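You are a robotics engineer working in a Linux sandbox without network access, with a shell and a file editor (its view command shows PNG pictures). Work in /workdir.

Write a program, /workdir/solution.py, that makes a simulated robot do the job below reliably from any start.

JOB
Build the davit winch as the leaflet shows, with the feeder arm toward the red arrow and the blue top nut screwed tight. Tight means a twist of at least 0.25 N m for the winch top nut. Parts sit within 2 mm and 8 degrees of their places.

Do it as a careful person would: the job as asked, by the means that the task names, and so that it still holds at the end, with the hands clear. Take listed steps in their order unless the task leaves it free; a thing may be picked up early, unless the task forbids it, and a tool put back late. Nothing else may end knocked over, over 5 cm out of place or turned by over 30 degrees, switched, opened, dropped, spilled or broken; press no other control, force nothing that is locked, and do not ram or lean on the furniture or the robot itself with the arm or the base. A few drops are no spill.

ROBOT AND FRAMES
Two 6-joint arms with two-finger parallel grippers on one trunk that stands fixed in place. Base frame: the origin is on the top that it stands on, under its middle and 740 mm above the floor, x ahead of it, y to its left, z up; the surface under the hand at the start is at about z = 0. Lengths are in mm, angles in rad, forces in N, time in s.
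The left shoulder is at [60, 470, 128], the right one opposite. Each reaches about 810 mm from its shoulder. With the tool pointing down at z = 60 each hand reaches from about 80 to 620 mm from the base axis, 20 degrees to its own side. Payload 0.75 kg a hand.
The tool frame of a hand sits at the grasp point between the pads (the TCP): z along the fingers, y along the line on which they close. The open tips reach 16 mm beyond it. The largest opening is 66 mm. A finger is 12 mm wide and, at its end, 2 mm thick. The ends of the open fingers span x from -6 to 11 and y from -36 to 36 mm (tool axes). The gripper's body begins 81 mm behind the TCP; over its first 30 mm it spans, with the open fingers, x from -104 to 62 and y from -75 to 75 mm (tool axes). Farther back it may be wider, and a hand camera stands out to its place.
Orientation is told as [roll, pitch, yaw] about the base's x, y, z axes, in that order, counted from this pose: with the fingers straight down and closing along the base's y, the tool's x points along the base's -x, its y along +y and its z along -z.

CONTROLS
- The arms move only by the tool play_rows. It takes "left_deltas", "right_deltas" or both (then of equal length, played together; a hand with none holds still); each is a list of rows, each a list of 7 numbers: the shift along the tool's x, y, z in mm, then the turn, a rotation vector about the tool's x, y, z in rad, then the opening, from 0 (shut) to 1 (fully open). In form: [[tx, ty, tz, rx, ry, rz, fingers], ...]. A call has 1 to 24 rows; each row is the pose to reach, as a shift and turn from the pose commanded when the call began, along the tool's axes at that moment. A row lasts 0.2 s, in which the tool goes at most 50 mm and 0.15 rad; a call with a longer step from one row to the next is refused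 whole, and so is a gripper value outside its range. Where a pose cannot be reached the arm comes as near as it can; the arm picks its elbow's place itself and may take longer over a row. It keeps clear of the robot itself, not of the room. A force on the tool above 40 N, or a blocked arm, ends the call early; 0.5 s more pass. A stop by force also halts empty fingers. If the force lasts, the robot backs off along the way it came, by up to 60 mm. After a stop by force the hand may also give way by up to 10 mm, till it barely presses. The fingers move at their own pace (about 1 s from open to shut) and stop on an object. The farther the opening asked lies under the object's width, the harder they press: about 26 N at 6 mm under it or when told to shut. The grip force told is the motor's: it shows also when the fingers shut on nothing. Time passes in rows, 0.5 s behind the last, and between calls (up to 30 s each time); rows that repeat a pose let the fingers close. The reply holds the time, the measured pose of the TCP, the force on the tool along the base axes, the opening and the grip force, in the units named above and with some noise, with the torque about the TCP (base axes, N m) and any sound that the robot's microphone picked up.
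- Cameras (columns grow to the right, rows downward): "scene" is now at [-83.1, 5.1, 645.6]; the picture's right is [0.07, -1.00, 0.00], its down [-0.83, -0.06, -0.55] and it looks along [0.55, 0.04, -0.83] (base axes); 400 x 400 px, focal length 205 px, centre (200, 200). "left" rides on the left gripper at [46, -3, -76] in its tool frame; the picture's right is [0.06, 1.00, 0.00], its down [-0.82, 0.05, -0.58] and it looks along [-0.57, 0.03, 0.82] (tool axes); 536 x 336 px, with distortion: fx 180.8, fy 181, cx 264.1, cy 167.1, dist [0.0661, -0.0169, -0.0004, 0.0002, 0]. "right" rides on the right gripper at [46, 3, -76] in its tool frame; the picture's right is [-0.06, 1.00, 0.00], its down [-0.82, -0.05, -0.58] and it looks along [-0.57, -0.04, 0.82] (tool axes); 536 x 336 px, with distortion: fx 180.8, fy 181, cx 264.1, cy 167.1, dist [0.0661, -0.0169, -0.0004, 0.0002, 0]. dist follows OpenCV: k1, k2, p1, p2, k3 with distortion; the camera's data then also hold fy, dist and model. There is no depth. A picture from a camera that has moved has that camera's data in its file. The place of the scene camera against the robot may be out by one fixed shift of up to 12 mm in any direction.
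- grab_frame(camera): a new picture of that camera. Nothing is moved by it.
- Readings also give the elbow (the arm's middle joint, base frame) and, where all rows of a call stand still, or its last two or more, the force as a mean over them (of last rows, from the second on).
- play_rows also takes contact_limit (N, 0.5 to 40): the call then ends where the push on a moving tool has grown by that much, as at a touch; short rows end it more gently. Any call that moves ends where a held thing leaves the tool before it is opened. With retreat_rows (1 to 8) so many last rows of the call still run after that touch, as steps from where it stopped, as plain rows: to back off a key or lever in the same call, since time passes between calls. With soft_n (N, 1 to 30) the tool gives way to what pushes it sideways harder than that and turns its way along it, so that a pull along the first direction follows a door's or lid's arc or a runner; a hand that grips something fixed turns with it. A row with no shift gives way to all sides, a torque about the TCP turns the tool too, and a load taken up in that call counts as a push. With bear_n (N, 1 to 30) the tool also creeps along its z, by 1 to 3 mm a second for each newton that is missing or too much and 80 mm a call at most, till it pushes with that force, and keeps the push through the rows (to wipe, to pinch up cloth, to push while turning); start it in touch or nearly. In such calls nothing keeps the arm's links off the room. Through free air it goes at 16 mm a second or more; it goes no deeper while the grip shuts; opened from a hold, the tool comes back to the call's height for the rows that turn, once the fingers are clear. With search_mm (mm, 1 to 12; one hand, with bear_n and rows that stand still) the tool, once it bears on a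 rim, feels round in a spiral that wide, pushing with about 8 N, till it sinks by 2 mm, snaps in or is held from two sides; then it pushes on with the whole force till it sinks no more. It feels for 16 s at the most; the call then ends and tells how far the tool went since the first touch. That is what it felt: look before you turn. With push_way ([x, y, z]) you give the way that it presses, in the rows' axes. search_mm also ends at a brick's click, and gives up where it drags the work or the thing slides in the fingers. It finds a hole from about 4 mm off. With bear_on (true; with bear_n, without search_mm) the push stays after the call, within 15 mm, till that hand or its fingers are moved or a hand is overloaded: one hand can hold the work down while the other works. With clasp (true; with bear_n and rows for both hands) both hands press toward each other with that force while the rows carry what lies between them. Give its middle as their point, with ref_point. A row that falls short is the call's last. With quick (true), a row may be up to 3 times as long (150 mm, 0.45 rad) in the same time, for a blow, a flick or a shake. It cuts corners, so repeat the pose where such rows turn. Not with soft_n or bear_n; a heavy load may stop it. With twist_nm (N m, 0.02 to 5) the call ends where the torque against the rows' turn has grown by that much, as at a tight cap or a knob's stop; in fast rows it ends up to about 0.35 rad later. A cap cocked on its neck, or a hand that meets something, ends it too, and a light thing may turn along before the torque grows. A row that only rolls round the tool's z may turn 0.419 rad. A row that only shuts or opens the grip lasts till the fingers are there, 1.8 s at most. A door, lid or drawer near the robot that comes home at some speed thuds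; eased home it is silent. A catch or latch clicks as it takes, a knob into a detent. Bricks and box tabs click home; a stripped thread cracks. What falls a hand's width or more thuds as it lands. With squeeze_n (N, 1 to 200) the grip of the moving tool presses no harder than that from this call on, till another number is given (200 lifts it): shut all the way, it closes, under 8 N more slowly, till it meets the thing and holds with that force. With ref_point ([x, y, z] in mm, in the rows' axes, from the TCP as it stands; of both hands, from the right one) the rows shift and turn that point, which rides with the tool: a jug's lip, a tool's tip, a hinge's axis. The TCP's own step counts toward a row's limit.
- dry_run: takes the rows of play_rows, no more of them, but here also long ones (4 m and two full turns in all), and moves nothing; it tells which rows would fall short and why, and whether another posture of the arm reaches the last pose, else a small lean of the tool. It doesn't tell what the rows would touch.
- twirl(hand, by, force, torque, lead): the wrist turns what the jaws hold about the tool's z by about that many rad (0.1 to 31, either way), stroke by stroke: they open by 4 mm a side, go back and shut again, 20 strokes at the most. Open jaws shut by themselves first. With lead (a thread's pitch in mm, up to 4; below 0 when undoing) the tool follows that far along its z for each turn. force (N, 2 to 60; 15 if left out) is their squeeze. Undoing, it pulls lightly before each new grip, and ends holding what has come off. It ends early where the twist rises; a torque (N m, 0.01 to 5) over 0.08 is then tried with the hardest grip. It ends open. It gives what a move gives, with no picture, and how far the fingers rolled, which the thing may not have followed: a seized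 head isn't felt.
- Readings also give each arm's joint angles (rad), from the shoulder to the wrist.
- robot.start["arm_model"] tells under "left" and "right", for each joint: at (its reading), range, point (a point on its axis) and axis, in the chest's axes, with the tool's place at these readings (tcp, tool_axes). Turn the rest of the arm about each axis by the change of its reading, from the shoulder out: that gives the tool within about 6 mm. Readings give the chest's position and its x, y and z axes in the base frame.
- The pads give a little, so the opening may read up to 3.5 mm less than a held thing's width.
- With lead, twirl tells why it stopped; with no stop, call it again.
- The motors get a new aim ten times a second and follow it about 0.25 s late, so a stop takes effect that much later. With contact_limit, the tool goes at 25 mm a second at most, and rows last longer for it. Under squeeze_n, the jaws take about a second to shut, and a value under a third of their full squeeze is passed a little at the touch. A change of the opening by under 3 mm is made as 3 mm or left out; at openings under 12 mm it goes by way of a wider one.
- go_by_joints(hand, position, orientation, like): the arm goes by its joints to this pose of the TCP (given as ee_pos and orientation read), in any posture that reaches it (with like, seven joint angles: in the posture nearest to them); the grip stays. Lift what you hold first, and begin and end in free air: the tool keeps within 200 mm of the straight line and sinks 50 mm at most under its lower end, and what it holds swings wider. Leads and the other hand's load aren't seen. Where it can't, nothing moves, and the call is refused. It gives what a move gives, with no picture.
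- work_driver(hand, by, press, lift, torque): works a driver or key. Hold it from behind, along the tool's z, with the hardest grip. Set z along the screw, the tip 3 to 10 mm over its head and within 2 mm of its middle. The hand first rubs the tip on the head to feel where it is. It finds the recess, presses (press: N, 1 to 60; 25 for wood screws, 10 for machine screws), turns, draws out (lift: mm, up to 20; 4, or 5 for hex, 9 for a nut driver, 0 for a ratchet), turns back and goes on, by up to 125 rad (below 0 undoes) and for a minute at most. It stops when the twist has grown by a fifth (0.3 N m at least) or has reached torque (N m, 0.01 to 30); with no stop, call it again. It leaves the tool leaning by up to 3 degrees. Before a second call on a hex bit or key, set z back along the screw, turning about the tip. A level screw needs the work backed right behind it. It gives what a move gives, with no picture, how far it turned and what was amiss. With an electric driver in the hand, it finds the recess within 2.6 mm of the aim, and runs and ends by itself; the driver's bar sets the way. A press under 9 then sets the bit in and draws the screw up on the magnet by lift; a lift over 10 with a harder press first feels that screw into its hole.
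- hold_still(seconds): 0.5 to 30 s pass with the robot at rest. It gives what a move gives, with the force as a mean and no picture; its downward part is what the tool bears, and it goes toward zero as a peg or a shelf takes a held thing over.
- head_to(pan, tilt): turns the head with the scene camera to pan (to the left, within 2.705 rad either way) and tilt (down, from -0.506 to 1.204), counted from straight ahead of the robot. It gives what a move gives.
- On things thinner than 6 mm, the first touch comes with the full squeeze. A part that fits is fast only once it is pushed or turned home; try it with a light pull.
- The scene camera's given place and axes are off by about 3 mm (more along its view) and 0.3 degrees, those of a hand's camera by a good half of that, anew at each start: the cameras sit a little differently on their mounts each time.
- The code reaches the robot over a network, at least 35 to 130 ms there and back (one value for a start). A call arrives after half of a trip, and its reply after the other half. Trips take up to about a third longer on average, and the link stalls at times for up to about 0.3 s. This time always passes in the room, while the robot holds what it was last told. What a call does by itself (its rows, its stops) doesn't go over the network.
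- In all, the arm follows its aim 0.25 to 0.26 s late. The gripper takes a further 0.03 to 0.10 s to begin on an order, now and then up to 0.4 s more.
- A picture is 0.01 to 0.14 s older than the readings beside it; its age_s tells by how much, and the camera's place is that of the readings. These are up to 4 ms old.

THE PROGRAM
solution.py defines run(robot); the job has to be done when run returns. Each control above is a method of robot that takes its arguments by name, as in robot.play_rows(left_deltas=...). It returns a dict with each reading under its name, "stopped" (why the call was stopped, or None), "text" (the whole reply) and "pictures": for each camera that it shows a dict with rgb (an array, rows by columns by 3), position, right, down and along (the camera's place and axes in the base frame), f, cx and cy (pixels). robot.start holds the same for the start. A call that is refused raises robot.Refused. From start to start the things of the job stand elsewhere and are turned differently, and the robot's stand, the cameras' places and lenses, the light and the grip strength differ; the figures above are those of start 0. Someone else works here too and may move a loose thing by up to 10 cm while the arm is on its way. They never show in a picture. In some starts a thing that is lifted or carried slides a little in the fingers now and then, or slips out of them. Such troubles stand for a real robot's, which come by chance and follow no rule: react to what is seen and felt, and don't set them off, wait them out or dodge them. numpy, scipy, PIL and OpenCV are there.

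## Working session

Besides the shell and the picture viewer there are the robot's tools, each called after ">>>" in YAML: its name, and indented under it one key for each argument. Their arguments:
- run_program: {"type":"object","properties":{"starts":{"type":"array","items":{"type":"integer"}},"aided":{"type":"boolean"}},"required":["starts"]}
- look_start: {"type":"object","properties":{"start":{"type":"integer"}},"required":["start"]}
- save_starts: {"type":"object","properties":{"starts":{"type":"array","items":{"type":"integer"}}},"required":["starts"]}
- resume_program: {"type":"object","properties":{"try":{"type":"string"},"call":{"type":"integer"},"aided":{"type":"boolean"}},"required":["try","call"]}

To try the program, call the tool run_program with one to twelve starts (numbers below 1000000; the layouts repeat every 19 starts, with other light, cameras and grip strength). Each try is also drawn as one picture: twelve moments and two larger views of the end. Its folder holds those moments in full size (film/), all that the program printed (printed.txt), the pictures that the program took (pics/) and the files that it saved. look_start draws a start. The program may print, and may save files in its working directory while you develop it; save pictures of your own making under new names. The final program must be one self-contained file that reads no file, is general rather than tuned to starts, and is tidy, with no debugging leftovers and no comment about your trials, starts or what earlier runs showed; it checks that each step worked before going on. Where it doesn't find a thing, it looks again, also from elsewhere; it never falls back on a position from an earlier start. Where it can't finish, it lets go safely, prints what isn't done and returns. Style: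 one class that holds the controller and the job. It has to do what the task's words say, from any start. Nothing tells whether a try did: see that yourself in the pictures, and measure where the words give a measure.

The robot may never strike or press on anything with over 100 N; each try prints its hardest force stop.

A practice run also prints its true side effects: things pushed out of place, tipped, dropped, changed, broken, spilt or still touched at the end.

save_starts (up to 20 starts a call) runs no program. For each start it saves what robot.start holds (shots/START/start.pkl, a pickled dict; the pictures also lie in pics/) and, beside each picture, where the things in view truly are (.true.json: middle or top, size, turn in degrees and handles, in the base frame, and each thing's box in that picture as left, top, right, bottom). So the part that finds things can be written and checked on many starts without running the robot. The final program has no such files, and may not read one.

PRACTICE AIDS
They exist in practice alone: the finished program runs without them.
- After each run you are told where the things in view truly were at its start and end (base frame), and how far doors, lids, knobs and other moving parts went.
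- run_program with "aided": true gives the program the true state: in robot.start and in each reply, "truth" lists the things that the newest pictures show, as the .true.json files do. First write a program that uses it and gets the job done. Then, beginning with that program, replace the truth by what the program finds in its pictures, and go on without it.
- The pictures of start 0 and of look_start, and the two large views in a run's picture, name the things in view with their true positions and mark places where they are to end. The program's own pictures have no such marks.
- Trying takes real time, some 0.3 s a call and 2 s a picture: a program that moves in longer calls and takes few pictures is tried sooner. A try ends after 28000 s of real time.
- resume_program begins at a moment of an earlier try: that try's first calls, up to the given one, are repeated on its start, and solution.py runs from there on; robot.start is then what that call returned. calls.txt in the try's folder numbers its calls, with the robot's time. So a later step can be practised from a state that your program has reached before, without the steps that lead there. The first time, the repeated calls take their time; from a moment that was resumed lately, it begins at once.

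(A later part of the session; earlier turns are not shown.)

```bash
cd /workdir; cat src/g_look.py
```

```text
    # ------------------------------------------------------------ looking

    def look(self, arm):
        """A picture from this hand, with the fingers blotted out."""
        view = make_view(self.robot.grab_frame(camera=arm.name)['pictures'][arm.name])
        arm.read = view.read = view.camera @ inverse(arm.given)
        view.joints = arm.q
        view.camera = self.tool(arm) @ arm.mount
        mask_fingers(view, arm.mount, arm.gap)
        return view

    def adopt(self, arm, view, fit):
        arm.errors, arm.doubt = fit.errors, fit.doubt
        view.camera = self.tool(arm) @ arm.mount

    def sight_pedestal(self, arm, view, first=None):
        """Refines the arm's errors from the pedestal. False if it doesn't show well enough."""
        back = inverse(self.pedestal)
        covers = [(*apply(back, (x, y, 0))[:2], *rest) for x, y, *rest in self.parts_bulk(arm.held)]
        reaches = (6, 4, 3, 2, 2) if first is None else (12, 9, 6, 4, 3, 2, 2)
        fit = observe(arm, view, lambda eye: pedestal_outline(eye, covers), self.pedestal, reaches, (0.55, 30), first)
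        if fit is None or fit.oddness > 8:
            return False
        self.adopt(arm, view, fit)
        return True

    def outline_of(self, part, place, holder=()):
        """The part's outline, less what other things hide of it at this place."""
        others = [row for row in self.room(part).cylinders[1:]
                  if not (holder and norm(row[:2] - place[:2, 3]) < 5)]

        def outline(eye):
            edges = part_outline(part.form, eye, holder)
            return edges[~behind(apply(place, edges[:, :3]), apply(place, eye), others, 0.8)]
        return outline

    def fit_part(self, arm, view, part, place, doubt=None):
        """Fits a part that lies about here; with doubt, whatever was seen of it before is set aside."""
        if doubt:
            watch_anew(arm, part.form, doubt)
        return observe(arm, view, self.outline_of(part, place, part.holder), place, (4, 3, 2, 1.5), (0.45, 10),
                       form=part.form)

    def resting(self, form, place, eye):
        """The place, moved along the line of sight till the part bears on the mat or the plate."""
        points, ray = apply(place, part_points(form)), place[:3, 3] - eye
        above = (points[:, 2] - np.where(self.on_plate(points, 3), PLATE_TOP, MAT)).min()
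        return shifted(place, -above * ray / ray[2]) if form.askew else place

    def settle(self, arm, view, part, fit):
        self.adopt(arm, view, fit)
        turn, period = yaw_of(inverse(part.place) @ fit.place), part.form.period
        place = fit.place @ pose(rot(2, (period and wrap(turn, period)) - turn))
        part.place = self.resting(part.form, place, view.camera[:3, 3])

    def spot_again(self, arm, view, part, half):
        """Finds the part within half of where it was last seen. False if it isn't there."""
        fits = []
        for hit in spot_part(view, part.form, part.place, half, 2):
            fit = self.fit_part(arm, view, part, hit.place, 2.5)
            if fit and hit.match + fit.support > 0.95:
                fits.append(fit)
        if fits:
            self.settle(arm, view, part, max(fits, key=lambda fit: fit.support))
        return bool(fits)

    def follow_part(self, arm, part):
        """Looks at the part that the hand is nearing."""
        view = self.look(arm)
        self.sight_pedestal(arm, view)
        fit = self.fit_part(arm, view, part, part.place)
        if fit and fit.oddness < 5 and fit.support > 0.6:
            self.settle(arm, view, part, fit)
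        elif not self.spot_again(arm, view, part, 8):
            raise Setback('the part is not where it was')

    def fit_grip(self, arm, view, spread, reaches):
        """Fits the held part, which may have moved in the fingers by this spread."""
        expected = inverse(arm.mount) @ arm.grip @ arm.illusion
        total = spread + depth_doubt(arm.held.form, expected)
        fit = fit_outline(view, self.outline_of(arm.held, self.tool(arm) @ arm.grip), expected, total, reaches)
        fit.grip = arm.grip @ from_vector(spread @ np.linalg.solve(total, to_vector(inverse(expected) @ fit.pose)))
        return fit

    def holds(self, arm):
        return arm.held is not None and arm.gap > 0.4 * min(hold.width for hold in arm.held.form.holds)

    def check_hold(self, arm):
        if not self.holds(arm):
            raise Setback('it slipped out of the fingers')

    def follow_grip(self, arm, view, guided, anew):
        """Notes a slide of the held part.

        Faint edges mislead, so unless it is looked at anew, a slide is believed only where it fits far better.
        A part that is guided can slide only up or down.
        """
        fit = kept = self.fit_grip(arm, view, play_in_grip(arm, 0.05, 0.001), (2, 1.5))
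        if not guided:
            near = self.fit_grip(arm, view, play_in_grip(arm, (0.7, 0.3, 0.7), (0.01, 0.015, 0.005)), (6, 4, 3, 2, 1.5))
            fit = near if near.support > max(0.45, fit.support + (0.08 if anew else 0.22)) else fit
        if anew or fit.support < 0.55 * arm.matched:
            spread = spread_of((0.2, 0.2, 3), 0.003) if guided else play_in_grip(arm, (3, 0.55, 3), (0.02, 0.12, 0.02))
            slid = self.fit_grip(arm, view, spread, (8, 6, 4, 3, 2, 1.5))
            fit = slid if slid.support > fit.support + 0.3 and slid.count >= 10 else fit
        if fit is not kept:
            arm.grip, arm.illusion = fit.grip, inverse(fit.grip) @ arm.mount @ fit.pose
        arm.matched = fit.support if anew else (arm.matched + fit.support) / 2

    def watch(self, arm, guided=False, anew=False):
        """Looks how the held part sits in the fingers, and where the hand is against the pedestal."""
        self.check_hold(arm)
        view = self.look(arm)
        if not arm.held.form.slim:
            self.follow_grip(arm, view, guided, anew)
        blot(view, apply(inverse(arm.mount) @ arm.grip @ arm.illusion, part_points(arm.held.form)), 5)
        self.sight_pedestal(arm, view)
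        return view

    def gauge(self, arm, goal, gate):
        """Finds how a held axle has swivelled and shifted. Its top shows best high over its goal, its foot lower."""
        eye = (inverse(arm.taken) @ arm.mount)[:3, 3]
        across = np.cross(arm.mount[:3, 3] - PADS, (0, 1, 0)) / norm(arm.mount[:3, 3] - PADS)
        moves = block(np.arange(-20, 21) / 40, np.arange(-24, 25) / 4, (0,))[:, :2]
        grips = np.array([pose(rot(1, turn), PADS + shift * across) @ shifted(arm.taken, -PADS) for turn, shift in moves])
        match = -abs(moves) @ (10, 0.45) - 2 * (moves[:, 0] != 0)
        for above in (105, 25):
            self.travel(arm, self.carrying(arm, goal, gate + above))
            match += axle_match(self.watch(arm), inverse(arm.mount) @ grips, eye)
        arm.grip = grips[match.argmax()]

    def seen_at(self, arm, part, place):
        """Whether the hand's camera shows the top of the part at this place on the pedestal."""
        view, outline = self.look(arm), self.outline_of(part, place)
        self.sight_pedestal(arm, view)

        def top(eye):
            edges = outline(eye)
            return edges[edges[:, 2] > part.form.height - 9]

        expected = inverse(view.camera) @ place
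        fit = fit_outline(view, top, expected, spread_of((0.7, 0.7, 2), (0.01, 0.01, 0.06)), (5, 4, 3, 2, 1.5))
        off = to_vector(inverse(expected) @ fit.pose)
        return fit.support > part.form.shows and fit.count > 11 and norm(off[:2]) < 2.5 and abs(off[2]) < 3

    def is_seated(self, arm, part, place):
        """Looks for the part at this place: from where the hand is, then from elsewhere."""
        if self.seen_at(arm, part, place):
            return True
        for option in vantages(self.room(), arm, place[:3, 3] + part.form.height * UP, 190)[:11:5]:
            if self.try_travel(arm, option.tool) and self.seen_at(arm, part, place):
                return True
        return False

    # ------------------------------------------------------------ finding the things

    def view_scene(self, picture):
        """Finds pedestal, mat and leaflet, to about a centimetre; the pedestal's yaw up to quarter turns."""
        view = make_view(picture)
        place, match = spot_pedestal(view, (350, 0), 300, np.radians(np.arange(0, 90, 10)))
        if match < 0.45:
            return False
        edges = np.vstack([loop(PLATE, PLATE_TOP, 9, 0.06), rim(60, 34.7)])
        place = view.camera @ fit_outline(view, lambda eye: edges, inverse(view.camera) @ place,
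                                          spread_of((8, 8, 3), (0.005, 0.005, 0.1)), (3, 2, 1.5)).pose
        pedestal = upright([*place[:2, 3], 0], yaw_of(place))
        # The plate is plain grey, and so tells the picture's colour cast.
        grey = np.median(sample(view.soft, pixels_of(view, apply(pedestal, rim(76, PLATE_TOP)[:, :3]))), 0) + 1
        view.soft *= grey.mean() / grey
        mat = spot_mat(view, pedestal)
        leaflet, match = spot_leaflet(view, mat)
        if match > 0.5:
            self.pedestal, self.mat, self.leaflet = pedestal, mat, leaflet
        return match > 0.5

    def find_bench(self):
        pan, tilt = self.reply['head pan, tilt']
        seen = self.view_scene(self.reply['pictures']['scene'])
        for by in (0.0, 0.3, -0.3):
            if not seen:
                self.reply = self.robot.head_to(pan=pan + by, tilt=min(1.2, tilt + 0.1))
                seen = self.view_scene(self.robot.grab_frame(camera='scene')['pictures']['scene'])
        if not seen:
            raise Setback('the pedestal and the leaflet were not found')
        for arm in self.arms:
            self.regain(arm)
            self.park(arm)
        self.view_scene(self.robot.grab_frame(camera='scene')['pictures']['scene'])

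    def place_camera(self, arm):
        """Learns the camera's place on the hand from the open fingers, unless another picture showed them better."""
        view = make_view(self.robot.grab_frame(camera=arm.name)['pictures'][arm.name])
        for by in block(*[(-4, 0, 4)] * 3):
            fit = fit_outline(view, lambda eye: finger_outline(66), inverse(arm.given), spread_of((1.5, 1.5, 2), 0.002),
                              (12, 7, 4, 2, 2), inverse(shifted(arm.given, by)), np.eye(4))
            if fit.support > arm.mount_support:
                arm.mount, arm.mount_support = inverse(fit.pose), fit.support

    def calibrate(self, arm, quarters):
        """Learns the camera's place, and the arm's errors from several views of the pedestal."""
        self.place_camera(arm)
        options = vantages(self.room(), arm, self.pedestal[:3, 3] + 60 * UP, 250)
        visited, good = [], 0
        while options and good < 3 and len(visited) < 7:
            option = min(options, key=lambda option: option.cost - 5 * min(
                [norm(to_vector(inverse(option.tool) @ tool)[3:]) for tool in visited] + [0.8]))
            options = [other for other in options if other is not option]
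            visited.append(option.tool)
            if not self.try_travel(arm, option.tool):
                continue
            if arm.mount_support < 0.9:
                self.place_camera(arm)
            view = self.look(arm)
            if good:
                good += self.sight_pedestal(arm, view)
                continue
            yaws = yaw_of(self.pedestal) + np.radians([90 * k + off for k in range(quarters) for off in (-5, 0, 5)])
            place, match = spot_pedestal(view, self.pedestal[:2, 3], 45, yaws)
            if match > 0.5:
                turn = round(wrap(yaw_of(place) - yaw_of(self.pedestal)) / (TURN / 4)) * TURN / 4
                self.pedestal = self.pedestal @ pose(rot(2, turn))
                good += self.sight_pedestal(arm, view, place)
        if not good:
            raise Setback(f'the {arm.name} hand does not see the pedestal')

    def on_plate(self, points, margin=0):
        return (abs(apply(inverse(self.pedestal), points)[..., :2]) < np.subtract(PLATE[0], margin)).all(-1)

    def on_mat(self, points):
        return (abs(apply(inverse(self.mat.place), points)[..., :2]) < self.mat.half).all(-1)

    def mat_cells(self, step, margin):
        xs, ys = [np.linspace(-half, half, round(2 * half / step) + 1) for half in self.mat.half - margin]
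        cells = apply(self.mat.place, block(xs, ys, (0,)))
        return cells[~self.on_plate(cells)]

    def covered(self, view, cells):
        """Which of these points show well in the view."""
        eye = view.camera[:3, 3]
        local = apply(inverse(view.camera), cells)
        near = (norm(local) < self.floor + 210) & (eye[2] - cells[:, 2] > 0.6 * norm(local)) & (local[:, 2] > 0)
        for offset in block((-15, 15), (-15, 15), (0,)):
            near &= in_sight(view, pixels_of(view, cells + offset))
        return near & ~behind(cells, eye, self.room().cylinders[1:], 5)

    def spot_form(self, arm, view, kind, form, cells):
        """What looks like a part of this form among the cells. Stray forms and former letdowns count for less."""
        centre, eye = (cells.min(0) + cells.max(0))[:2] / 2, view.camera[:3, 3]
        hits = spot_part(view, form, upright([*centre, form.rests]), norm(cells[:, :2] - centre).max() + 25, 4)
        if form.standing or form.askew:
            hits = [closer for hit in hits for closer in spot_closer(view, form, hit.place)]
        found = []
        for hit in hits:
            part, at = Record(kind=kind, form=form, place=hit.place, holder=form.holder, eye=eye), hit.place[:3, 3]
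            near = form.askew if self.on_plate(at) else self.on_mat(at) and norm((cells - at)[:, :2]).min() < 35
            fit = self.fit_part(arm, view, part, hit.place, 2.5) if near else None
            part.score = hit.match + fit.support - 0.15 * (form is not SHAPES[kind]) if fit else 0.0
            if part.score > (0.9 if form.askew else 1.0):
                part.place = self.resting(form, fit.place, eye)
                part.score -= 0.25 * sum(one.form is form and norm((one.place - part.place)[:2, 3]) < 12
                                         for one in self.letdowns)
                found.append(part)
        return found

    def sift(self, candidates, wanted):
        """The best candidates that lie neither in nor behind other things, where a part is easily mistaken."""
        chosen = []
        for part in sorted(candidates, key=lambda part: -part.score - 0.012 * min(part.form.radius, 25)):
            room_for = sum(other.kind == part.kind for other in chosen) < wanted.count(part.kind)
            taken = np.array([*self.room().cylinders, *[row for other in chosen for row in bulk_of(other)]])
            apart = (norm(taken[:, :2] - part.place[:2, 3]) > taken[:, 2] + 0.7 * part.form.radius).all()
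            face = apply(part.place, [part.form.face[0] * UP])
            if room_for and apart and not behind(face, part.eye, taken[1:], -3).any():
                chosen.append(part)
        return chosen

    def survey(self, wanted, around=None, strays=STRAYS, repeat=0):
        """Looks over the mat, or first around a point, till parts of all these kinds are found.

        Each repeat takes other points of view, as low as the height of such parts allows.
        """
        cells = self.mat_cells(25, 20)
        self.floor = min(TALLEST, 40 + max(SHAPES[kind].height for kind in wanted)) if repeat else TALLEST
        worth = np.ones(len(cells)) if around is None else np.exp(-norm(cells - around) / 70)
        room, options, candidates, chosen = self.room(), [], [], []
        for arm in self.arms:
            lens = self.look(arm)
            for target in self.mat_cells(110, 55):
                for option in vantages(room, arm, target, self.floor + 125)[repeat::5][:2]:
                    lens.camera = option.tool @ arm.mount
                    options.append(Record(arm=arm, tool=option.tool, cost=option.cost, shows=self.covered(lens, cells)))
        while options and worth.any() and (len(chosen) < len(wanted) or min(part.score for part in chosen) < 1.15):
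            best = max(options, key=lambda option: worth @ option.shows / (4 + option.cost + 4 * option.arm.parked))
            options = [option for option in options if option is not best]
            if not worth @ best.shows:
                break
            if not self.try_travel(best.arm, best.tool):
                continue
            view = self.look(best.arm)
            self.sight_pedestal(best.arm, view)
            shows = self.covered(view, cells)
            worth[shows] = 0
            sure = [part.kind for part in chosen if part.score > 1.4]
            for kind, form in [*SHAPES.items(), *strays]:
                if shows.any() and sure.count(kind) < wanted.count(kind):
                    candidates += self.spot_form(best.arm, view, kind, form, cells[shows])
            chosen = self.sift(candidates, wanted)
        self.loose += chosen
        self.floor = MAT
```

```bash
cd /workdir; cat src/f_motion.py; cat src/a_geometry.py
```

```text
from e_plan import *  #DEV


class Setback(Exception):
    """A step didn't go as it should."""


class Winch:
    """The controller of both arms, and the job."""

    def __init__(self, robot):
        self.robot = robot
        self.reply = robot.start
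        self.arms = [self.make_arm(name) for name in ('left', 'right')]
        self.pedestal = self.leaflet = self.mat = None
        self.loose, self.fitted, self.holders, self.letdowns, self.failed_holds = [], [], [], [], []
        self.floor = TALLEST

    # ------------------------------------------------------------ moving

    def make_arm(self, name):
        arm = arm_dimensions(self.reply['arm_model'][name], np.array(self.reply['chest position'], float))
        arm.name, arm.held, arm.opening, arm.parked, arm.stopped = name, None, 66.0, False, None
        arm.errors, arm.doubt = np.zeros(len(ERROR_SPREAD)), np.diag(ERROR_SPREAD ** 2)
        arm.lags, arm.lag_doubt = USUAL_LAGS.copy(), np.array([np.diag(row ** 2) for row in LAG_SPREAD])
        arm.q = np.array(self.reply[name + '_joint angles'])[[0, 1, 3, 4, 5, 6]]
        self.read(arm)
        arm.command = arm.read
        arm.given = arm.mount = inverse(arm.read) @ camera_pose(self.reply['pictures'][name])
        arm.mount_support = 0.6
        return arm

    def read(self, arm):
        turn = Rotation.from_euler('xyz', self.reply[arm.name + '_orientation']).as_matrix()
        arm.read = pose(turn @ POINTING_DOWN, self.reply[arm.name + '_ee_pos'])
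        arm.gap = self.reply[arm.name + '_finger_gap']
        q = joints_for(arm, arm.read)
        if q is not None:
            forget(arm, q - arm.q)
            arm.q = q

    def tool(self, arm):
        """Where the tool truly is."""
        return true_pose(arm, arm.q, arm.read)[0]

    def regain(self, arm):
        """Makes the present pose the commanded one, where it isn't known what was last commanded."""
        arm.command = arm.read
        try:
            self.reply = self.robot.go_by_joints(
                hand=arm.name, position=self.reply[arm.name + '_ee_pos'],
                orientation=self.reply[arm.name + '_orientation'], like=self.reply[arm.name + '_joint angles'])
        except self.robot.Refused:
            return
        self.read(arm)

    def play(self, arm, poses, **options):
        """Commands these poses, one a row. False if the robot stopped on the way or led the tool by itself."""
        for first in range(0, len(poses), 24):
            back = inverse(arm.command)
            rows = [[*map(float, to_vector(back @ M)), arm.opening / 66] for M in poses[first:first + 24]]
            try:
                self.reply = self.robot.play_rows(**{arm.name + '_deltas': rows}, **options)
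            except self.robot.Refused as refusal:
                raise Setback(f'a move was refused: {refusal}')
            self.read(arm)
            arm.command = poses[first + len(rows) - 1]
            arm.stopped = self.reply['stopped']
            if arm.stopped or 'search_mm' in options or 'commanded pose' in self.reply['text']:
                self.regain(arm)
                return False
        return True

    def follow(self, arm, path, pace=1.0, learn=True, **options):
        """Leads the joints' readings along this path, commanding ahead by what each joint trails."""
        start, lag = arm.q, arm.q - joints_for(arm, arm.command)
        commands, last, moved = [start - lag], start, np.zeros(6)
        for q in path:
            going = abs(q - last) > (0.0015 if len(path) > 1 else 1e-5)
            step = np.where(going, q - last, 0)
            moved = np.where(step * moved < 0, step, moved + step)
            lag = np.where(going, lag_at(arm, q, np.sign(step)), lag)
            if len(commands) == 1:
                commands.append(start - lag)
            last = np.where(going, q, last)
            commands.append(last - lag)
        commands = np.array(commands)
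        poses = [forward(arm, q)[0] for q in commands]
        steps = np.array([to_vector(inverse(a) @ b) for a, b in zip(poses, poses[1:])])
        length = np.r_[0, np.cumsum(np.maximum(norm(steps[:, :3]) / 40, norm(steps[:, 3:]) / 0.12) / pace + 1e-6)]
        count = math.ceil(length[-1] + min(1.5, 3 * length[-1]))
        speeds = np.minimum(1, (np.minimum(np.arange(count) + 0.3, np.arange(count)[::-1]) + 0.6) / 1.9)
        marks = np.cumsum(speeds) / speeds.sum() * length[-1]
        rows = [forward(arm, [np.interp(mark, length, joint) for joint in commands.T])[0] for mark in marks]
        done = self.play(arm, rows + rows[-1:], **options)
        if done and learn and abs(arm.q - last).max() > 0.045:
            self.regain(arm)
        elif done and learn:
            learn_lags(arm, arm.q - commands[-1], moved)
        return done

    def straight(self, arm, goal, pace=0.5, learn=True, **options):
        """Moves the tool along a line to this true pose."""
        start = self.tool(arm)
        way = to_vector(inverse(start) @ goal)
        count = int(max(norm(way[:3]) / 12, norm(way[3:]) / 0.1)) + 1
        path = [readings_for(arm, start @ from_vector(way * (k + 1) / count)) for k in range(count)]
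        if any(q is None for q in path):
            raise Setback('out of reach')
        return self.follow(arm, path, pace, learn, **options)

    def nudge(self, arm, goal, point, learn=True):
        """A short, exact move of a point on the tool. A joint that would have to turn back is spared if it can be."""
        tool = self.tool(arm)
        weights = 1 / np.array([0.4, 0.4, 0.8, 0.012, 0.012, 0.015])
        wanted = weights * np.r_[apply(goal, point) - apply(tool, point), to_vector(goal @ inverse(tool))[3:]]
        if norm(wanted / weights) > 30:
            return self.straight(arm, goal, learn=learn)
        read, points, axes = forward(arm, arm.q)
        J = weights[:, None] * jacobian(pose(p=apply(read, point)), points, axes)
        lag, options = arm.q - joints_for(arm, arm.command), []
        up, down = lag_at(arm, arm.q, 1), lag_at(arm, arm.q, -1)
        for used in np.ndindex((2,) * 6):
            step = np.linalg.lstsq(J * used, wanted, rcond=1e-9)[0]
            play = abs(np.where(step > 0, up, down) - lag)
            options.append((norm(J @ step - wanted) ** 2 + norm(used * norm(J.T) * (0.12 * play + 0.0005)) ** 2, step))
        return self.follow(arm, [arm.q + min(options, key=lambda option: option[0])[1]], 0.3, learn)

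    def relax(self, arm):
        """Stops pressing on anything, without moving."""
        self.play(arm, [forward(arm, arm.q - lag_at(arm, arm.q, 0))[0]])

    def travel(self, arm, goal):
        """Moves the tool to this true pose by a way that is clear of everything."""
        points = hand_points(arm.gap)
        if arm.held:
            points = np.vstack([points, apply(arm.grip, part_points(arm.held.form))])
        path = route(self.room(arm.held), arm, self.tool(arm), goal, points)
        if path is None:
            raise Setback('no free way')
        if not self.follow(arm, [q - joint_errors(arm, q - arm.errors[:6]) @ arm.errors for q in path[1:]]):
            raise Setback(f'a move was cut short ({arm.stopped})')

    def try_travel(self, arm, goal):
        try:
            self.use(arm)
            self.travel(arm, goal)
        except Setback:
            return False
        return True

    def rise(self, arm, by):
        self.straight(arm, shifted(self.tool(arm), by * UP), learn=False)

    def set_gap(self, arm, gap):
        arm.opening = min(66.0, gap)
        self.play(arm, [arm.command] * (math.ceil(abs(arm.opening - arm.gap) / 14) + 1))

    def parts_bulk(self, without=None):
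        return self.holders + [row for part in self.loose + self.fitted if part is not without for row in bulk_of(part)]

    def room(self, without=None):
        """What stands in the way of the arms."""
        rows = [MAST] + cylinders_of([tier[1:] for tier in PEDESTAL], self.pedestal) + self.parts_bulk(without)
        for side in (1, -1):
            rows += [(*apply(self.pedestal, (side * SOCKET, 0, 0))[:2], 8.5, DISC_TOP, SOCKET_TOP),
                     (*apply(self.pedestal, (0, side * POCKET, 0))[:2], 10, DISC_TOP, POCKET_TOP)]
        return Record(cylinders=np.array(rows), pedestal=self.pedestal, leaflet=self.leaflet, mat=self.mat,
                      floor=self.floor, failed_holds=self.failed_holds)

    def park(self, arm):
        """Takes the hand out of the other's way, to its own side."""
        side = np.sign(arm.shoulder[1])
        if not arm.parked:
            self.travel(arm, pose(tool_axes(0, 0.2), arm.shoulder * (1, 1, 0) + (330, side * 10, 300)))
            arm.parked = True

    def use(self, arm):
        for other in self.arms:
            if other is not arm:
                self.park(other)
        arm.parked = False
"""Builds the davit winch from the kit on the mat, in the order of the leaflet.

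The arms' readings are several millimetres and degrees off, so everything is located by fitting
the known outlines of the pedestal and the parts to the pictures of the hand cameras.
Lengths are in mm, angles in rad; poses are 4 x 4 matrices.
"""
import math
from types import SimpleNamespace as Record

import cv2
import numpy as np
from scipy.spatial.transform import Rotation

TURN = 2 * math.pi
UP = np.array([0.0, 0.0, 1.0])
POINTING_DOWN = np.diag([-1.0, 1.0, -1.0])


# ---------------------------------------------------------------- poses

def rot(axis, angle):
    """Rotation matrix about the x (0), y (1) or z (2) axis."""
    c, s = math.cos(angle), math.sin(angle)
    i, j = (axis + 1) % 3, (axis + 2) % 3
    R = np.eye(3)
    R[i, i], R[i, j], R[j, i], R[j, j] = c, -s, s, c
    return R


def pose(R=None, p=(0, 0, 0)):
    M = np.eye(4)
    if R is not None:
        M[:3, :3] = R
    M[:3, 3] = p
    return M


def upright(p, yaw=0.0):
    return pose(rot(2, yaw), p)


def inverse(M):
    return pose(M[:3, :3].T, -M[:3, :3].T @ M[:3, 3])


def apply(M, points):
    return np.asarray(points) @ M[:3, :3].T + M[:3, 3]


def shifted(M, by):
    return pose(M[:3, :3], M[:3, 3] + by)


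def from_vector(v):
    """Pose from a shift and a rotation vector."""
    return pose(cv2.Rodrigues(np.array(v[3:6], float))[0], v[:3])


def to_vector(M):
    return np.r_[M[:3, 3], Rotation.from_matrix(M[:3, :3]).as_rotvec()]


def skew(v):
    return np.array([[0, -v[2], v[1]], [v[2], 0, -v[0]], [-v[1], v[0], 0]])


def adjoint(M):
    """Carries a small motion (shift, turn) from the frame M to its parent."""
    A = np.zeros((6, 6))
    A[:3, :3] = A[3:, 3:] = M[:3, :3]
    A[:3, 3:] = skew(M[:3, 3]) @ M[:3, :3]
    return A


def wrap(angle, period=TURN):
    return (angle + period / 2) % period - period / 2


def yaw_of(M):
    return math.atan2(M[1, 0], M[0, 0])


def heading(angle):
    return np.array([math.cos(angle), math.sin(angle), 0.0])


def tool_axes(yaw, tilt):
    """Fingers pointing down, their tips swung forward by tilt; the camera is behind them."""
    return rot(2, yaw) @ rot(1, -tilt) @ POINTING_DOWN


def block(xs, ys, zs):
    return np.stack(np.meshgrid(xs, ys, zs), -1).reshape(-1, 3).astype(float)


def norm(v):
    return np.linalg.norm(v, axis=-1)


# ---------------------------------------------------------------- arm kinematics
# Joints: waist, shoulder, elbow, forearm roll, wrist pitch, wrist roll.

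WRIST_TO_TOOL = np.array([[0.0, 0, 1], [0, 1, 0], [-1, 0, 0]])


def arm_dimensions(model, chest):
    points = np.array(model['point'], float)
    shoulder, elbow, wrist = points[1], points[3], points[5]
    upper = elbow - shoulder
    return Record(shoulder=shoulder + chest, upper=norm(upper), fore=norm(wrist - elbow),
                  hand=norm(np.array(model['tcp']) - wrist),
                  bend=math.acos(upper[2] / norm(upper)) - model['at'][1],
                  limits=np.array(model['range'])[[0, 1, 3, 4, 5, 6]])


def forward(arm, q):
    """The tool's pose, and a point on and the direction of each joint's axis."""
    waist = rot(2, q[0])
    lean = q[1] + arm.bend
    elbow = arm.shoulder + arm.upper * (waist @ [math.sin(lean), 0, math.cos(lean)])
    fore = waist @ rot(1, q[1] + q[2] - math.pi / 2)
    wrist = elbow + arm.fore * fore[:, 0]
    rolled = fore @ rot(0, q[3])
    hand = rolled @ rot(1, q[4]) @ rot(0, q[5])
    points = np.array([arm.shoulder, arm.shoulder, elbow, wrist, wrist, wrist])
    axes = np.array([UP, waist[:, 1], waist[:, 1], fore[:, 0], rolled[:, 1], hand[:, 0]])
    return pose(hand @ WRIST_TO_TOOL, wrist + arm.hand * hand[:, 0]), points, axes


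def joints_for(arm, tool):
    """Joint angles with the elbow up and the wrist bent down; None if out of reach."""
    x, y, z = tool[:3, 3] - arm.hand * tool[:3, 2] - arm.shoulder
    out, span = math.hypot(x, y), math.sqrt(x * x + y * y + z * z)
    if not 120 < span < arm.upper + arm.fore - 0.5:
        return None
    rise = math.atan2(z, out) + math.acos((arm.upper ** 2 + span ** 2 - arm.fore ** 2) / (2 * arm.upper * span))
    slope = math.atan2(z - arm.upper * math.sin(rise), out - arm.upper * math.cos(rise))
    waist, shoulder = math.atan2(y, x), math.pi / 2 - rise - arm.bend
    W = (rot(2, waist) @ rot(1, -slope)).T @ tool[:3, :3] @ WRIST_TO_TOOL.T
    return np.array([waist, shoulder, math.pi / 2 - slope - shoulder, math.atan2(W[1, 0], -W[2, 0]),
                     math.acos(min(1.0, max(-1.0, W[0, 0]))), math.atan2(W[0, 1], W[0, 2])])


def jacobian(tool, points, axes):
    """Motion of the tool (shift, turn; base axes) for each joint."""
    return np.vstack([np.cross(axes, tool[:3, 3] - points).T, axes.T])
```

```bash
cd /workdir; diff -u src_040/d_find.py src/d_find.py; diff -u src_040/b_vision.py src/b_vision.py; cat src/c_shapes.py
```

```text
--- src_040/d_find.py	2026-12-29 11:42:41.270994555 +0000
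+++ src/d_find.py	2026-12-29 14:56:29.547703676 +0000
@@ -161,6 +161,29 @@
     return hits[:1] + sorted(hits[1:], key=lambda hit: -hit.match)[:2]
 
 
+def axle_match(view, poses, eye):
+    """How well a held axle shows at each of these poses: edges at its foot and its bright top, and none in between."""
+    def contrast(edges):
+        return np.sqrt(norm(steps_across(view, poses, edges))).mean(1)
+
+    levels = np.arange(3.5, 27, 0.7)
+    shaft = steps_across(view, poses, np.vstack([arc(4.05, z, eye, 0.8) for z in levels]))
+    break_in_shaft = np.sqrt(norm(shaft.reshape(len(poses), len(levels), -1, 3).mean(2))).max(1)
+    foot = 22 * contrast(arc(4.05, 1, eye, 0.45)) + 15 * contrast(flanks(4.05, 1.5, 9, eye, count=5))
+    shine = -steps_across(view, poses, arc(3.2, 31.25, eye, 0.5)).mean((1, 2))
+    top = (10 * np.sign(shine) * np.sqrt(abs(shine)) + 8 * contrast(arc(3.2, 31.25, -eye, 0.6))
+           - 8 * contrast(np.vstack([arc(1, 31.25, way * eye, 0.9) for way in (1, -1)])))
+    return foot + top * (eye[2] > 31 + 0.2 * norm(eye[:2])) - 24 * break_in_shaft
+
+
+def gapes(view, mouth):
+    """Whether the dark inside of an axle's hole shows at this place."""
+    eye = apply(inverse(mouth), view.camera[:3, 3])
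+    hole, around = [sample(view.soft, pixels_of(view, apply(mouth, arc(radius, 0, eye, 0.75)[:, :3]))).mean()
+                    for radius in (2.2, 6.3)]
+    return hole < 0.45 * around
+
+
 # ---------------------------------------------------------------- how far the arms are from their readings
 # The errors are: six joint offsets, the give of five joints under weight, a shift of the arm's foot, six joint
 # offsets that are forgotten as the arm moves on, and the shift and turn of the loose part that is being watched.
--- src_040/b_vision.py	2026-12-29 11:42:41.270886755 +0000
+++ src/b_vision.py	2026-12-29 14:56:29.545460946 +0000
@@ -99,6 +99,12 @@
     return edges[sign * ((eye[:2] - edges[:, :2]) * outward).sum(1) > 0]
 
 
+def arc(radius, z, eye, share):
+    """The piece of a rim that comes toward the eye by more than this share of its radius."""
+    edges = rim(radius, z, count=32)
+    return edges[edges[:, :2] @ eye[:2] > share * radius * norm(eye[:2])]
+
+
 def behind(points, eye, cylinders, pad=0.0):
     """Which points are hidden by upright cylinders, each given as (x, y, radius, bottom, top)."""
     way = eye - points
@@ -129,6 +135,15 @@
     return offsets, np.where(merit.max(1) > 0, b / level, 0)
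 
 
+def steps_across(view, poses, edges):
+    """The change of colour across each of the edges, at each of these poses in the camera's frame."""
+    uv, ahead = [project(view, points @ poses[:, :3, :3].transpose(0, 2, 1) + poses[:, None, :3, 3])
+                 for points in (edges[:, :3], edges[:, :3] + 0.2 * edges[:, 3:])]
+    normals = (ahead - uv)[..., ::-1] * (-0.6, 0.6) / (norm(ahead - uv)[..., None] + 1e-9)
+    a, b = sample(view.soft, uv + normals), sample(view.soft, uv - normals)
+    return (a - b) / ((a + b).mean(-1, keepdims=True) / 2 + 25)
+
+
 def fit_outline(view, outline, seen_at, spread, reaches, first=None, frame=None):
     """Fits a pose in the camera's frame so that the outline lies on the picture's edges.
 
from b_vision import *  #DEV


# ---------------------------------------------------------------- the kit
# A thing's frame has its origin under its axis. Tiers are (radius, bottom, top), rims (radius, level)
# and prisms (counter-clockwise corners, bottom, top).

MAT, TALLEST, BESIDE_MAT = 9.0, 110.0, 60.0
PADS = np.array([3.0, 0.0, 11.5])
LEAFLET = Record(length=420, foot=-96, ridge=50, height=265)
SOCKET, POCKET = 36.25, 36.2
PLATE = [(90, 85), (-90, 85), (-90, -85), (90, -85)]
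ARROW = [(86.65, 0), (64.85, 15.3), (64.85, -15.3)]
POCKET_WALL = np.array([(9, 2.3), (-5.5, 5.3), (-8.7, 3), (-8.7, -3), (-5.5, -5.3), (9, -2.3)])
PLATE_TOP, DISC_TOP, POCKET_TOP, SOCKET_TOP, COLLAR_TOP, POST_TOP = 20.2, 36.0, 43.2, 45.2, 66.8, 161.0
PEDESTAL = [(0, 0, 60, PLATE_TOP, 35), (0, 0, 18.1, 35, COLLAR_TOP), (0, 0, 13.9, COLLAR_TOP, 141),
            (0, 0, 12.5, 141, 153), (0, 0, 11, 153, POST_TOP)]


def hexagon(flats):
    return np.array([flats / math.sqrt(3) * heading(math.pi / 6 + k * math.pi / 3)[:2] for k in range(6)])


def toothed(teeth, root, tip, foot, land, height, first):
    """A gear; foot and land are the shares of a pitch that a tooth takes at root and tip, first is a tooth's angle."""
    pitch = TURN / teeth
    steps = [(root, -foot), (tip, -land), (tip, land), (root, foot)]
    corners = [r * heading(first + (k + share / 2) * pitch)[:2] for k in range(teeth) for r, share in steps]
    return dict(prisms=[(np.array(corners), 0, height)], period=pitch, yaws=5,
                across=first + TURN / 4 + (np.arange(teeth) + 0.5) * pitch)


def shape(height, radius, hold, face, colour, across=np.radians(np.arange(0, 360, 10)), middle=0.0, **more):
    """A kind of part.

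    hold:   the level of the fingertips on it, and its width there
    face:   a ring (level, inner and outer radius) by whose colour it is told, and that colour's range
    across: the hand's yaws, in the part's frame, at which the fingers lie well on it; middle is the pads' x
    tilts:  how far the hand may lean when it takes it
    period: the turn after which it looks the same (0 if round); it is sought at so many yaws within that
    rests:  the level at which it lies in the kit, and holder the tiers of what it stands in there
    bulk:   cylinders (x, radius, bottom, top) that take up its room
    weight: in kg, where it matters to the arm
    shows:  the share of its upper edges that has to show when it is seated
    slim:   it is a pin that swivels between the pads
    """
    usual = dict(tiers=[], rims=[], prisms=[], tilts=np.radians([0, 10, 20, 28, 36, 44]), period=0.0, yaws=1, rests=MAT,
                 holder=[], bulk=[(0, radius, 0, height)], weight=0.0, shows=0.45, slim=False, standing=None,
                 askew=False)
    holds = [Record(yaw=yaw, width=width, x=x) for yaw, width, x in np.broadcast(across, hold[1], middle)]
    return Record(height=height, radius=radius, level=hold[0], holds=holds, face=face, colour=colour,
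                  **{**usual, **more})


PAWL = np.array([(8.6, 1.45), (-5.75, 4.9), (-8.5, 2.4), (-8.5, -2.4), (-5.75, -4.9), (8.6, -1.45)])
FEEDER_ARM = np.array([(45.5, -7.4), (45.5, 7.4), (21, 7.4), (21, -7.4)])
JAW_BULK = [(0, 37.5, 0, 4.9), (0, 24, 4.9, 13.6)]
STEEL = [(-0.85, 0.18, 0.01), (1.0, 0.36, 0.18)]
WOOD = [(-0.25, 0.36, -0.26), (0.45, 0.57, -0.08)]
SHAPES = {
    'pawl': shape(19, 9, (9.5, [9.5] * 4 + [17.1] * 2), (19, 0, 3), STEEL, prisms=[(PAWL, 0, 19)], period=TURN,
                  yaws=31, across=np.radians([13.5, -13.5, 166.5, -166.5, 90, -90]), middle=[-3.5] * 4 + [0] * 2,
                  bulk=[(-3.5, 5, 0, 19), (4.5, 4, 0, 19)]),
    'axle': shape(31, 4, (14, 8), (9.3, 7, 10), WOOD, tiers=[(4.05, 1.4, 30.8)], holder=[(11, 0, 9.3)], slim=True),
    'large gear': shape(10, 16.1, (2, 32), (10, 5.5, 12.5), [(-0.9, 0.34, -0.62), (0.6, 0.58, -0.16)],
                        rims=[(4.15, 10)], **toothed(16, 13.6, 16.15, 0.69, 0.32, 10, 0.14)),
    'small gear': shape(10, 11.6, (2, 23), (10, 5.2, 8.5), STEEL,
                        rims=[(4.15, 10)], **toothed(11, 9.1, 11.65, 0.68, 0.32, 10, 0.21)),
    'thrust ring': shape(7.6, 23.5, (1.2, 47), (7.4, 16, 22), [(-0.4, 0.95, -0.2), (0.4, 1.7, 0.12)],
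                         tiers=[(23.5, 0, 7.4)], rims=[(14.35, 7.4)]),
    'bearing': shape(15.6, 19.6, (3.5, 39), (15.5, 15.5, 18.5), [(-0.8, 0.1, 0.03), (0.2, 0.35, 0.19)],
                     tiers=[(19.65, 0, 15.5)], rims=[(14.35, 15.5)]),
    'spacer': shape(9, 19, (1.5, 38), (8.9, 15.5, 18), [(0.5, 0.22, 0.0), (1.2, 0.42, 0.16)],
                    tiers=[(19, 0, 8.9)], rims=[(14.35, 8.9)]),
    'drum': shape(79, 59, (64, 56), (79, 21.5, 26.5), STEEL, tiers=[(28, 58, 79)], rims=[(19.92, 79)],
                  bulk=[(0, 59, 0, 42), (0, 48, 42, 53), (0, 28, 53, 79)], weight=0.5),
    'black jaw': shape(13.6, 37, (5.5, 48), (13.4, 16.5, 22.5), [(-0.95, 0.17, 0.07), (-0.35, 0.34, 0.21)],
                       tiers=[(37, 0, 1.9), (24, 4.9, 13.4)], rims=[(15.2, 13.4)], bulk=JAW_BULK),
    'grey jaw': shape(13.6, 37, (5.5, 48), (13.4, 16.5, 22.5), [(-0.15, 0.17, 0.07), (0.7, 0.34, 0.21)],
                      tiers=[(37.5, 3, 4.9), (24, 4.6, 13.4)], rims=[(14.9, 13.4)], bulk=JAW_BULK),
    'feeder arm': shape(8.3, 21, (2.2, 39.5), (8.3, 15, 19.5), STEEL, tiers=[(20.9, 0, 8.3)], period=TURN, yaws=31,
                        prisms=[(hexagon(24.1), 8.3, 8.3), (FEEDER_ARM, 8.3, 8.3)], rests=38.2, holder=[(18, -29, 0)],
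                        bulk=[(0, 21, 0, 8.3), (27, 8, 0, 8.3), (40, 8, -24, 8.3)],
                        across=np.radians([-150, -30, 30, 150])),
    'spindle': shape(97, 10.8, (87.5, 21.6), (34.5, 11, 16.5), WOOD, tiers=[(8.05, 4.2, 85.5), (10.8, 85.5, 96.3)],
                     rims=[(7.85, 97.1)], holder=[(17.9, 0, 34.5)], bulk=[(0, 8, 0, 85.5), (0, 10.8, 85.5, 97)],
                     shows=0.58),
    'top nut': shape(14, 20, (3, 40), (14, 13, 17.5), [(-0.5, -0.25, 0.36), (0.3, 0.18, 0.8)],
                     rims=[(11.6, 14)], **toothed(12, 18.6, 20.1, 0.75, 0.28, 14, 0.19)),
}


def fallen(kind, axis, level, widths, middle, ends=2, slope=0.0, roll=0.0, **more):
    """A tall part that lies on its side, with its axis at this height and its foot toward x.

    The widths are for the hand behind its head, behind its foot, and on either side. Held in one of the first ways
    (as many as it has ends to stand on), it can be stood up on the end that is ahead of the hand.
    """
    standing, half = SHAPES[kind], SHAPES[kind].height / 2
    lies = pose(rot(1, slope - TURN / 4) @ rot(2, roll), axis * UP) @ pose(p=-half * UP)
    bulk = [(x, min(widths) / 2 + 2, 0, axis + 6) for x in np.linspace(5 - half, half - 5, round(half / 6))]
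    form = shape(2 * axis, min(widths) / 2, (level, widths), (axis + 2, 0, 2.5), STEEL,
                 np.radians([0, 180, 90, -90])[:len(widths)], middle, standing=standing, lies=lies, bulk=bulk,
                 ends=ends, tilts=np.radians([10, 28, 36, 44, 50]), **more)
    for hold, turn in zip(form.holds, (np.eye(4), pose(rot(0, math.pi), 2 * half * UP))):
        hold.stands = lies @ turn
    return form


def unheld(kind, **changes):
    """A part that is the right way up but not as it lay in the kit, nor in a holder."""
    return Record(**{**vars(SHAPES[kind]), 'holder': [], **changes})


# The forms that parts may take once they are dropped or knocked over. One that is askew leans or lies on the plate.
STRAYS = [('pawl', fallen('pawl', 3.42, 0.2, [17.3, 17.3, 19, 19], 0, roll=-1.807, period=TURN, yaws=31)),
          ('axle', fallen('axle', 4.05, 0.2, [8, 8], [-5.5, 5.5], period=TURN / 2, yaws=20)),
          ('spindle', fallen('spindle', 9.55, 4.3, [21.6, 16.1], [-45, -3], 1, slope=0.034, period=TURN, yaws=110)),
          ('axle', unheld('axle', face=(30.8, 0, 3), colour=STEEL)),
          ('spindle', unheld('spindle', face=(96.3, 8, 10), colour=STEEL)),
          *[(kind, unheld(kind, askew=True, rests=15.0))
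            for kind, form in SHAPES.items() if form.height < 2 * form.radius]]


def step(kind, x, y, seat, *gates, yaw=0.0):
    """A part's place on the pedestal, and the levels from which it is guided on its way down to it."""
    return Record(kind=kind, seat=upright((x, y, seat), yaw), gates=gates)


POST = (POST_TOP, 153, 141)
STEPS = [step('pawl', 0, POCKET, DISC_TOP, POCKET_TOP), step('pawl', 0, -POCKET, DISC_TOP, POCKET_TOP, yaw=math.pi),
         *[step('axle', side * SOCKET, 0, 36.5, SOCKET_TOP) for side in (1, -1)],
         *[step('large gear', side * SOCKET, 0, 45.8, 67.5) for side in (1, -1)],
         *[step('small gear', side * SOCKET, 0, 55.8, 67.5) for side in (1, -1)],
         step('thrust ring', 0, 0, 67.8, *POST), step('bearing', 0, 0, 75.6, *POST), step('spacer', 0, 0, 91.8, *POST),
         step('bearing', 0, 0, 100.5, *POST), step('drum', 0, 0, 38.5, POST_TOP, 80),
         step('black jaw', 0, 0, 117.5, *POST), step('grey jaw', 0, 0, 131.2, *POST),
         step('feeder arm', 0, 0, 144.3, POST_TOP, 153), step('spindle', 0, 0, 75.5, POST_TOP),
         step('top nut', 0, 0, 159, 172.5)]
THREAD = Record(pitch=2.0, end=153.0, tight=0.25)


def end_edges(edges, eye, way):
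    """What shows of an edge round a thing's top (way 1) or bottom (way -1)."""
    return edges if way * (eye[2] - edges[0, 2]) > 0 else facing(edges, eye)


def prism_edges(corners, low, high, eye):
    if len(corners) > 8 or low == high:
        return loop(corners, high, 3.5, 0.25)
    edges = [end_edges(loop(corners, z, 1.2, 0.2), eye, way) for z, way in ((high, 1), (low, -1))]
    sides = np.roll(corners, -1, 0) - corners
    shows = sides[:, 1] * (eye[0] - corners[:, 0]) - sides[:, 0] * (eye[1] - corners[:, 1]) > 0
    for corner in corners[shows != np.roll(shows, 1)]:
        edges.append(segment([*corner, low], [*corner, high], 12, 0.07))
    return np.vstack(edges)


def part_outline(form, eye, tiers=()):
    """The edges of a part that show from the eye; further tiers are those of its holder."""
    if form.standing:
        edges = part_outline(form.standing, apply(inverse(form.lies), eye))
        return np.c_[apply(form.lies, edges[:, :3]), edges[:, 3:] @ form.lies[:3, :3].T]
    tiers = list(form.tiers) + list(tiers)
    edges = [rim(radius, z) for radius, z in form.rims] + [prism_edges(*prism, eye) for prism in form.prisms]
    for radius, low, high in tiers:
        edges += [end_edges(rim(radius, high), eye, 1), end_edges(rim(radius, low), eye, -1),
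                  flanks(radius, low, high, eye, count=int(np.clip((high - low) / 1.8, 1, 18)))]
    edges = np.vstack(edges)
    hidden = behind(edges[:, :3], eye, [(0, 0, *tier) for tier in tiers])
    for radius, low, high in tiers:
        hidden |= (norm(edges[:, :2]) < radius - 1) & (edges[:, 2] > low - 0.1) & (edges[:, 2] < high - 0.1)
    return edges[~hidden]


PEDESTAL_EDGES = np.vstack(
    [loop(PLATE, PLATE_TOP, 9, 0.06), loop(ARROW, PLATE_TOP, 5), rim(8.35, POST_TOP, count=24),
     rim(10.8, POST_TOP, count=24), rim(18.1, COLLAR_TOP, count=24)]
    + [rim(radius, SOCKET_TOP, (side * SOCKET, 0)) for side in (1, -1) for radius in (4.2, 8.42)]
    + [loop(side * (POCKET_WALL + (0, POCKET)), POCKET_TOP, 3.5, 0.25) for side in (1, -1)])


def pedestal_outline(eye, covers=()):
    """The edges of the pedestal that show; covers are the cylinders of what stands on or before it."""
    edges = np.vstack([PEDESTAL_EDGES, rim(60, 34.7), facing(rim(60, PLATE_TOP), eye),
                       flanks(18.1, DISC_TOP, COLLAR_TOP, eye, count=6), flanks(13.9, COLLAR_TOP, 141, eye, count=14)])
    hidden = behind(edges[:, :3], eye, PEDESTAL, 0.8)
    for x, y, radius, low, high in covers:
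        hidden |= behind(edges[:, :3], eye, [(x, y, radius, low, high)], 1.5)
        hidden |= (norm(edges[:, :2] - (x, y)) < radius + 0.5) & (edges[:, 2] > low - 1) & (edges[:, 2] < high + 0.5)
    return edges[~hidden]


# ---------------------------------------------------------------- the gripper (tool frame)

def finger_outline(gap):
    edges = []
    for side in (1, -1):
        near, far, inner, back, outer = [(x, side * (gap / 2 + y), z) for x, y, z in (
            (8.1, 0, 15.1), (-1.6, 0, 15.1), (-17.6, 4.33, -30.9), (8.1, 2.48, 15.1), (14.6, 14.85, -15.9))]
        edges += [segment(near, far, 6, 0.2), segment(far, inner, 14, 0.05), segment(back, outer, 14, 0.05)]
    return np.vstack(edges)


FINGER_TIP = np.array([(8.1, 0, 15.1), (-1.6, 0, 15.1), (8.1, 2.5, 15.1), (-17.6, 4.3, -30.9), (14.6, 15, -15.9),
                       (17, 0, -16), (25, 2, -45), (-25, 4, -55)])
FINGER_ROOT = np.array([(16, 9, -16), (14.6, 15, -15.9), (17, 40, -38), (24, 45, -50), (30, 3, -62), (-27, 5, -66),
                        (27, 45, -70)])


def mask_fingers(view, mount, gap):
    for side in (1, -1):
        for piece in (FINGER_TIP, FINGER_ROOT):
            blot(view, apply(inverse(mount), (piece + (0, gap / 2, 0)) * (1, side, 1)), 3)
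    view.blind[int(view.centre[1] + 0.85 * view.focal[1]):] = 1
```

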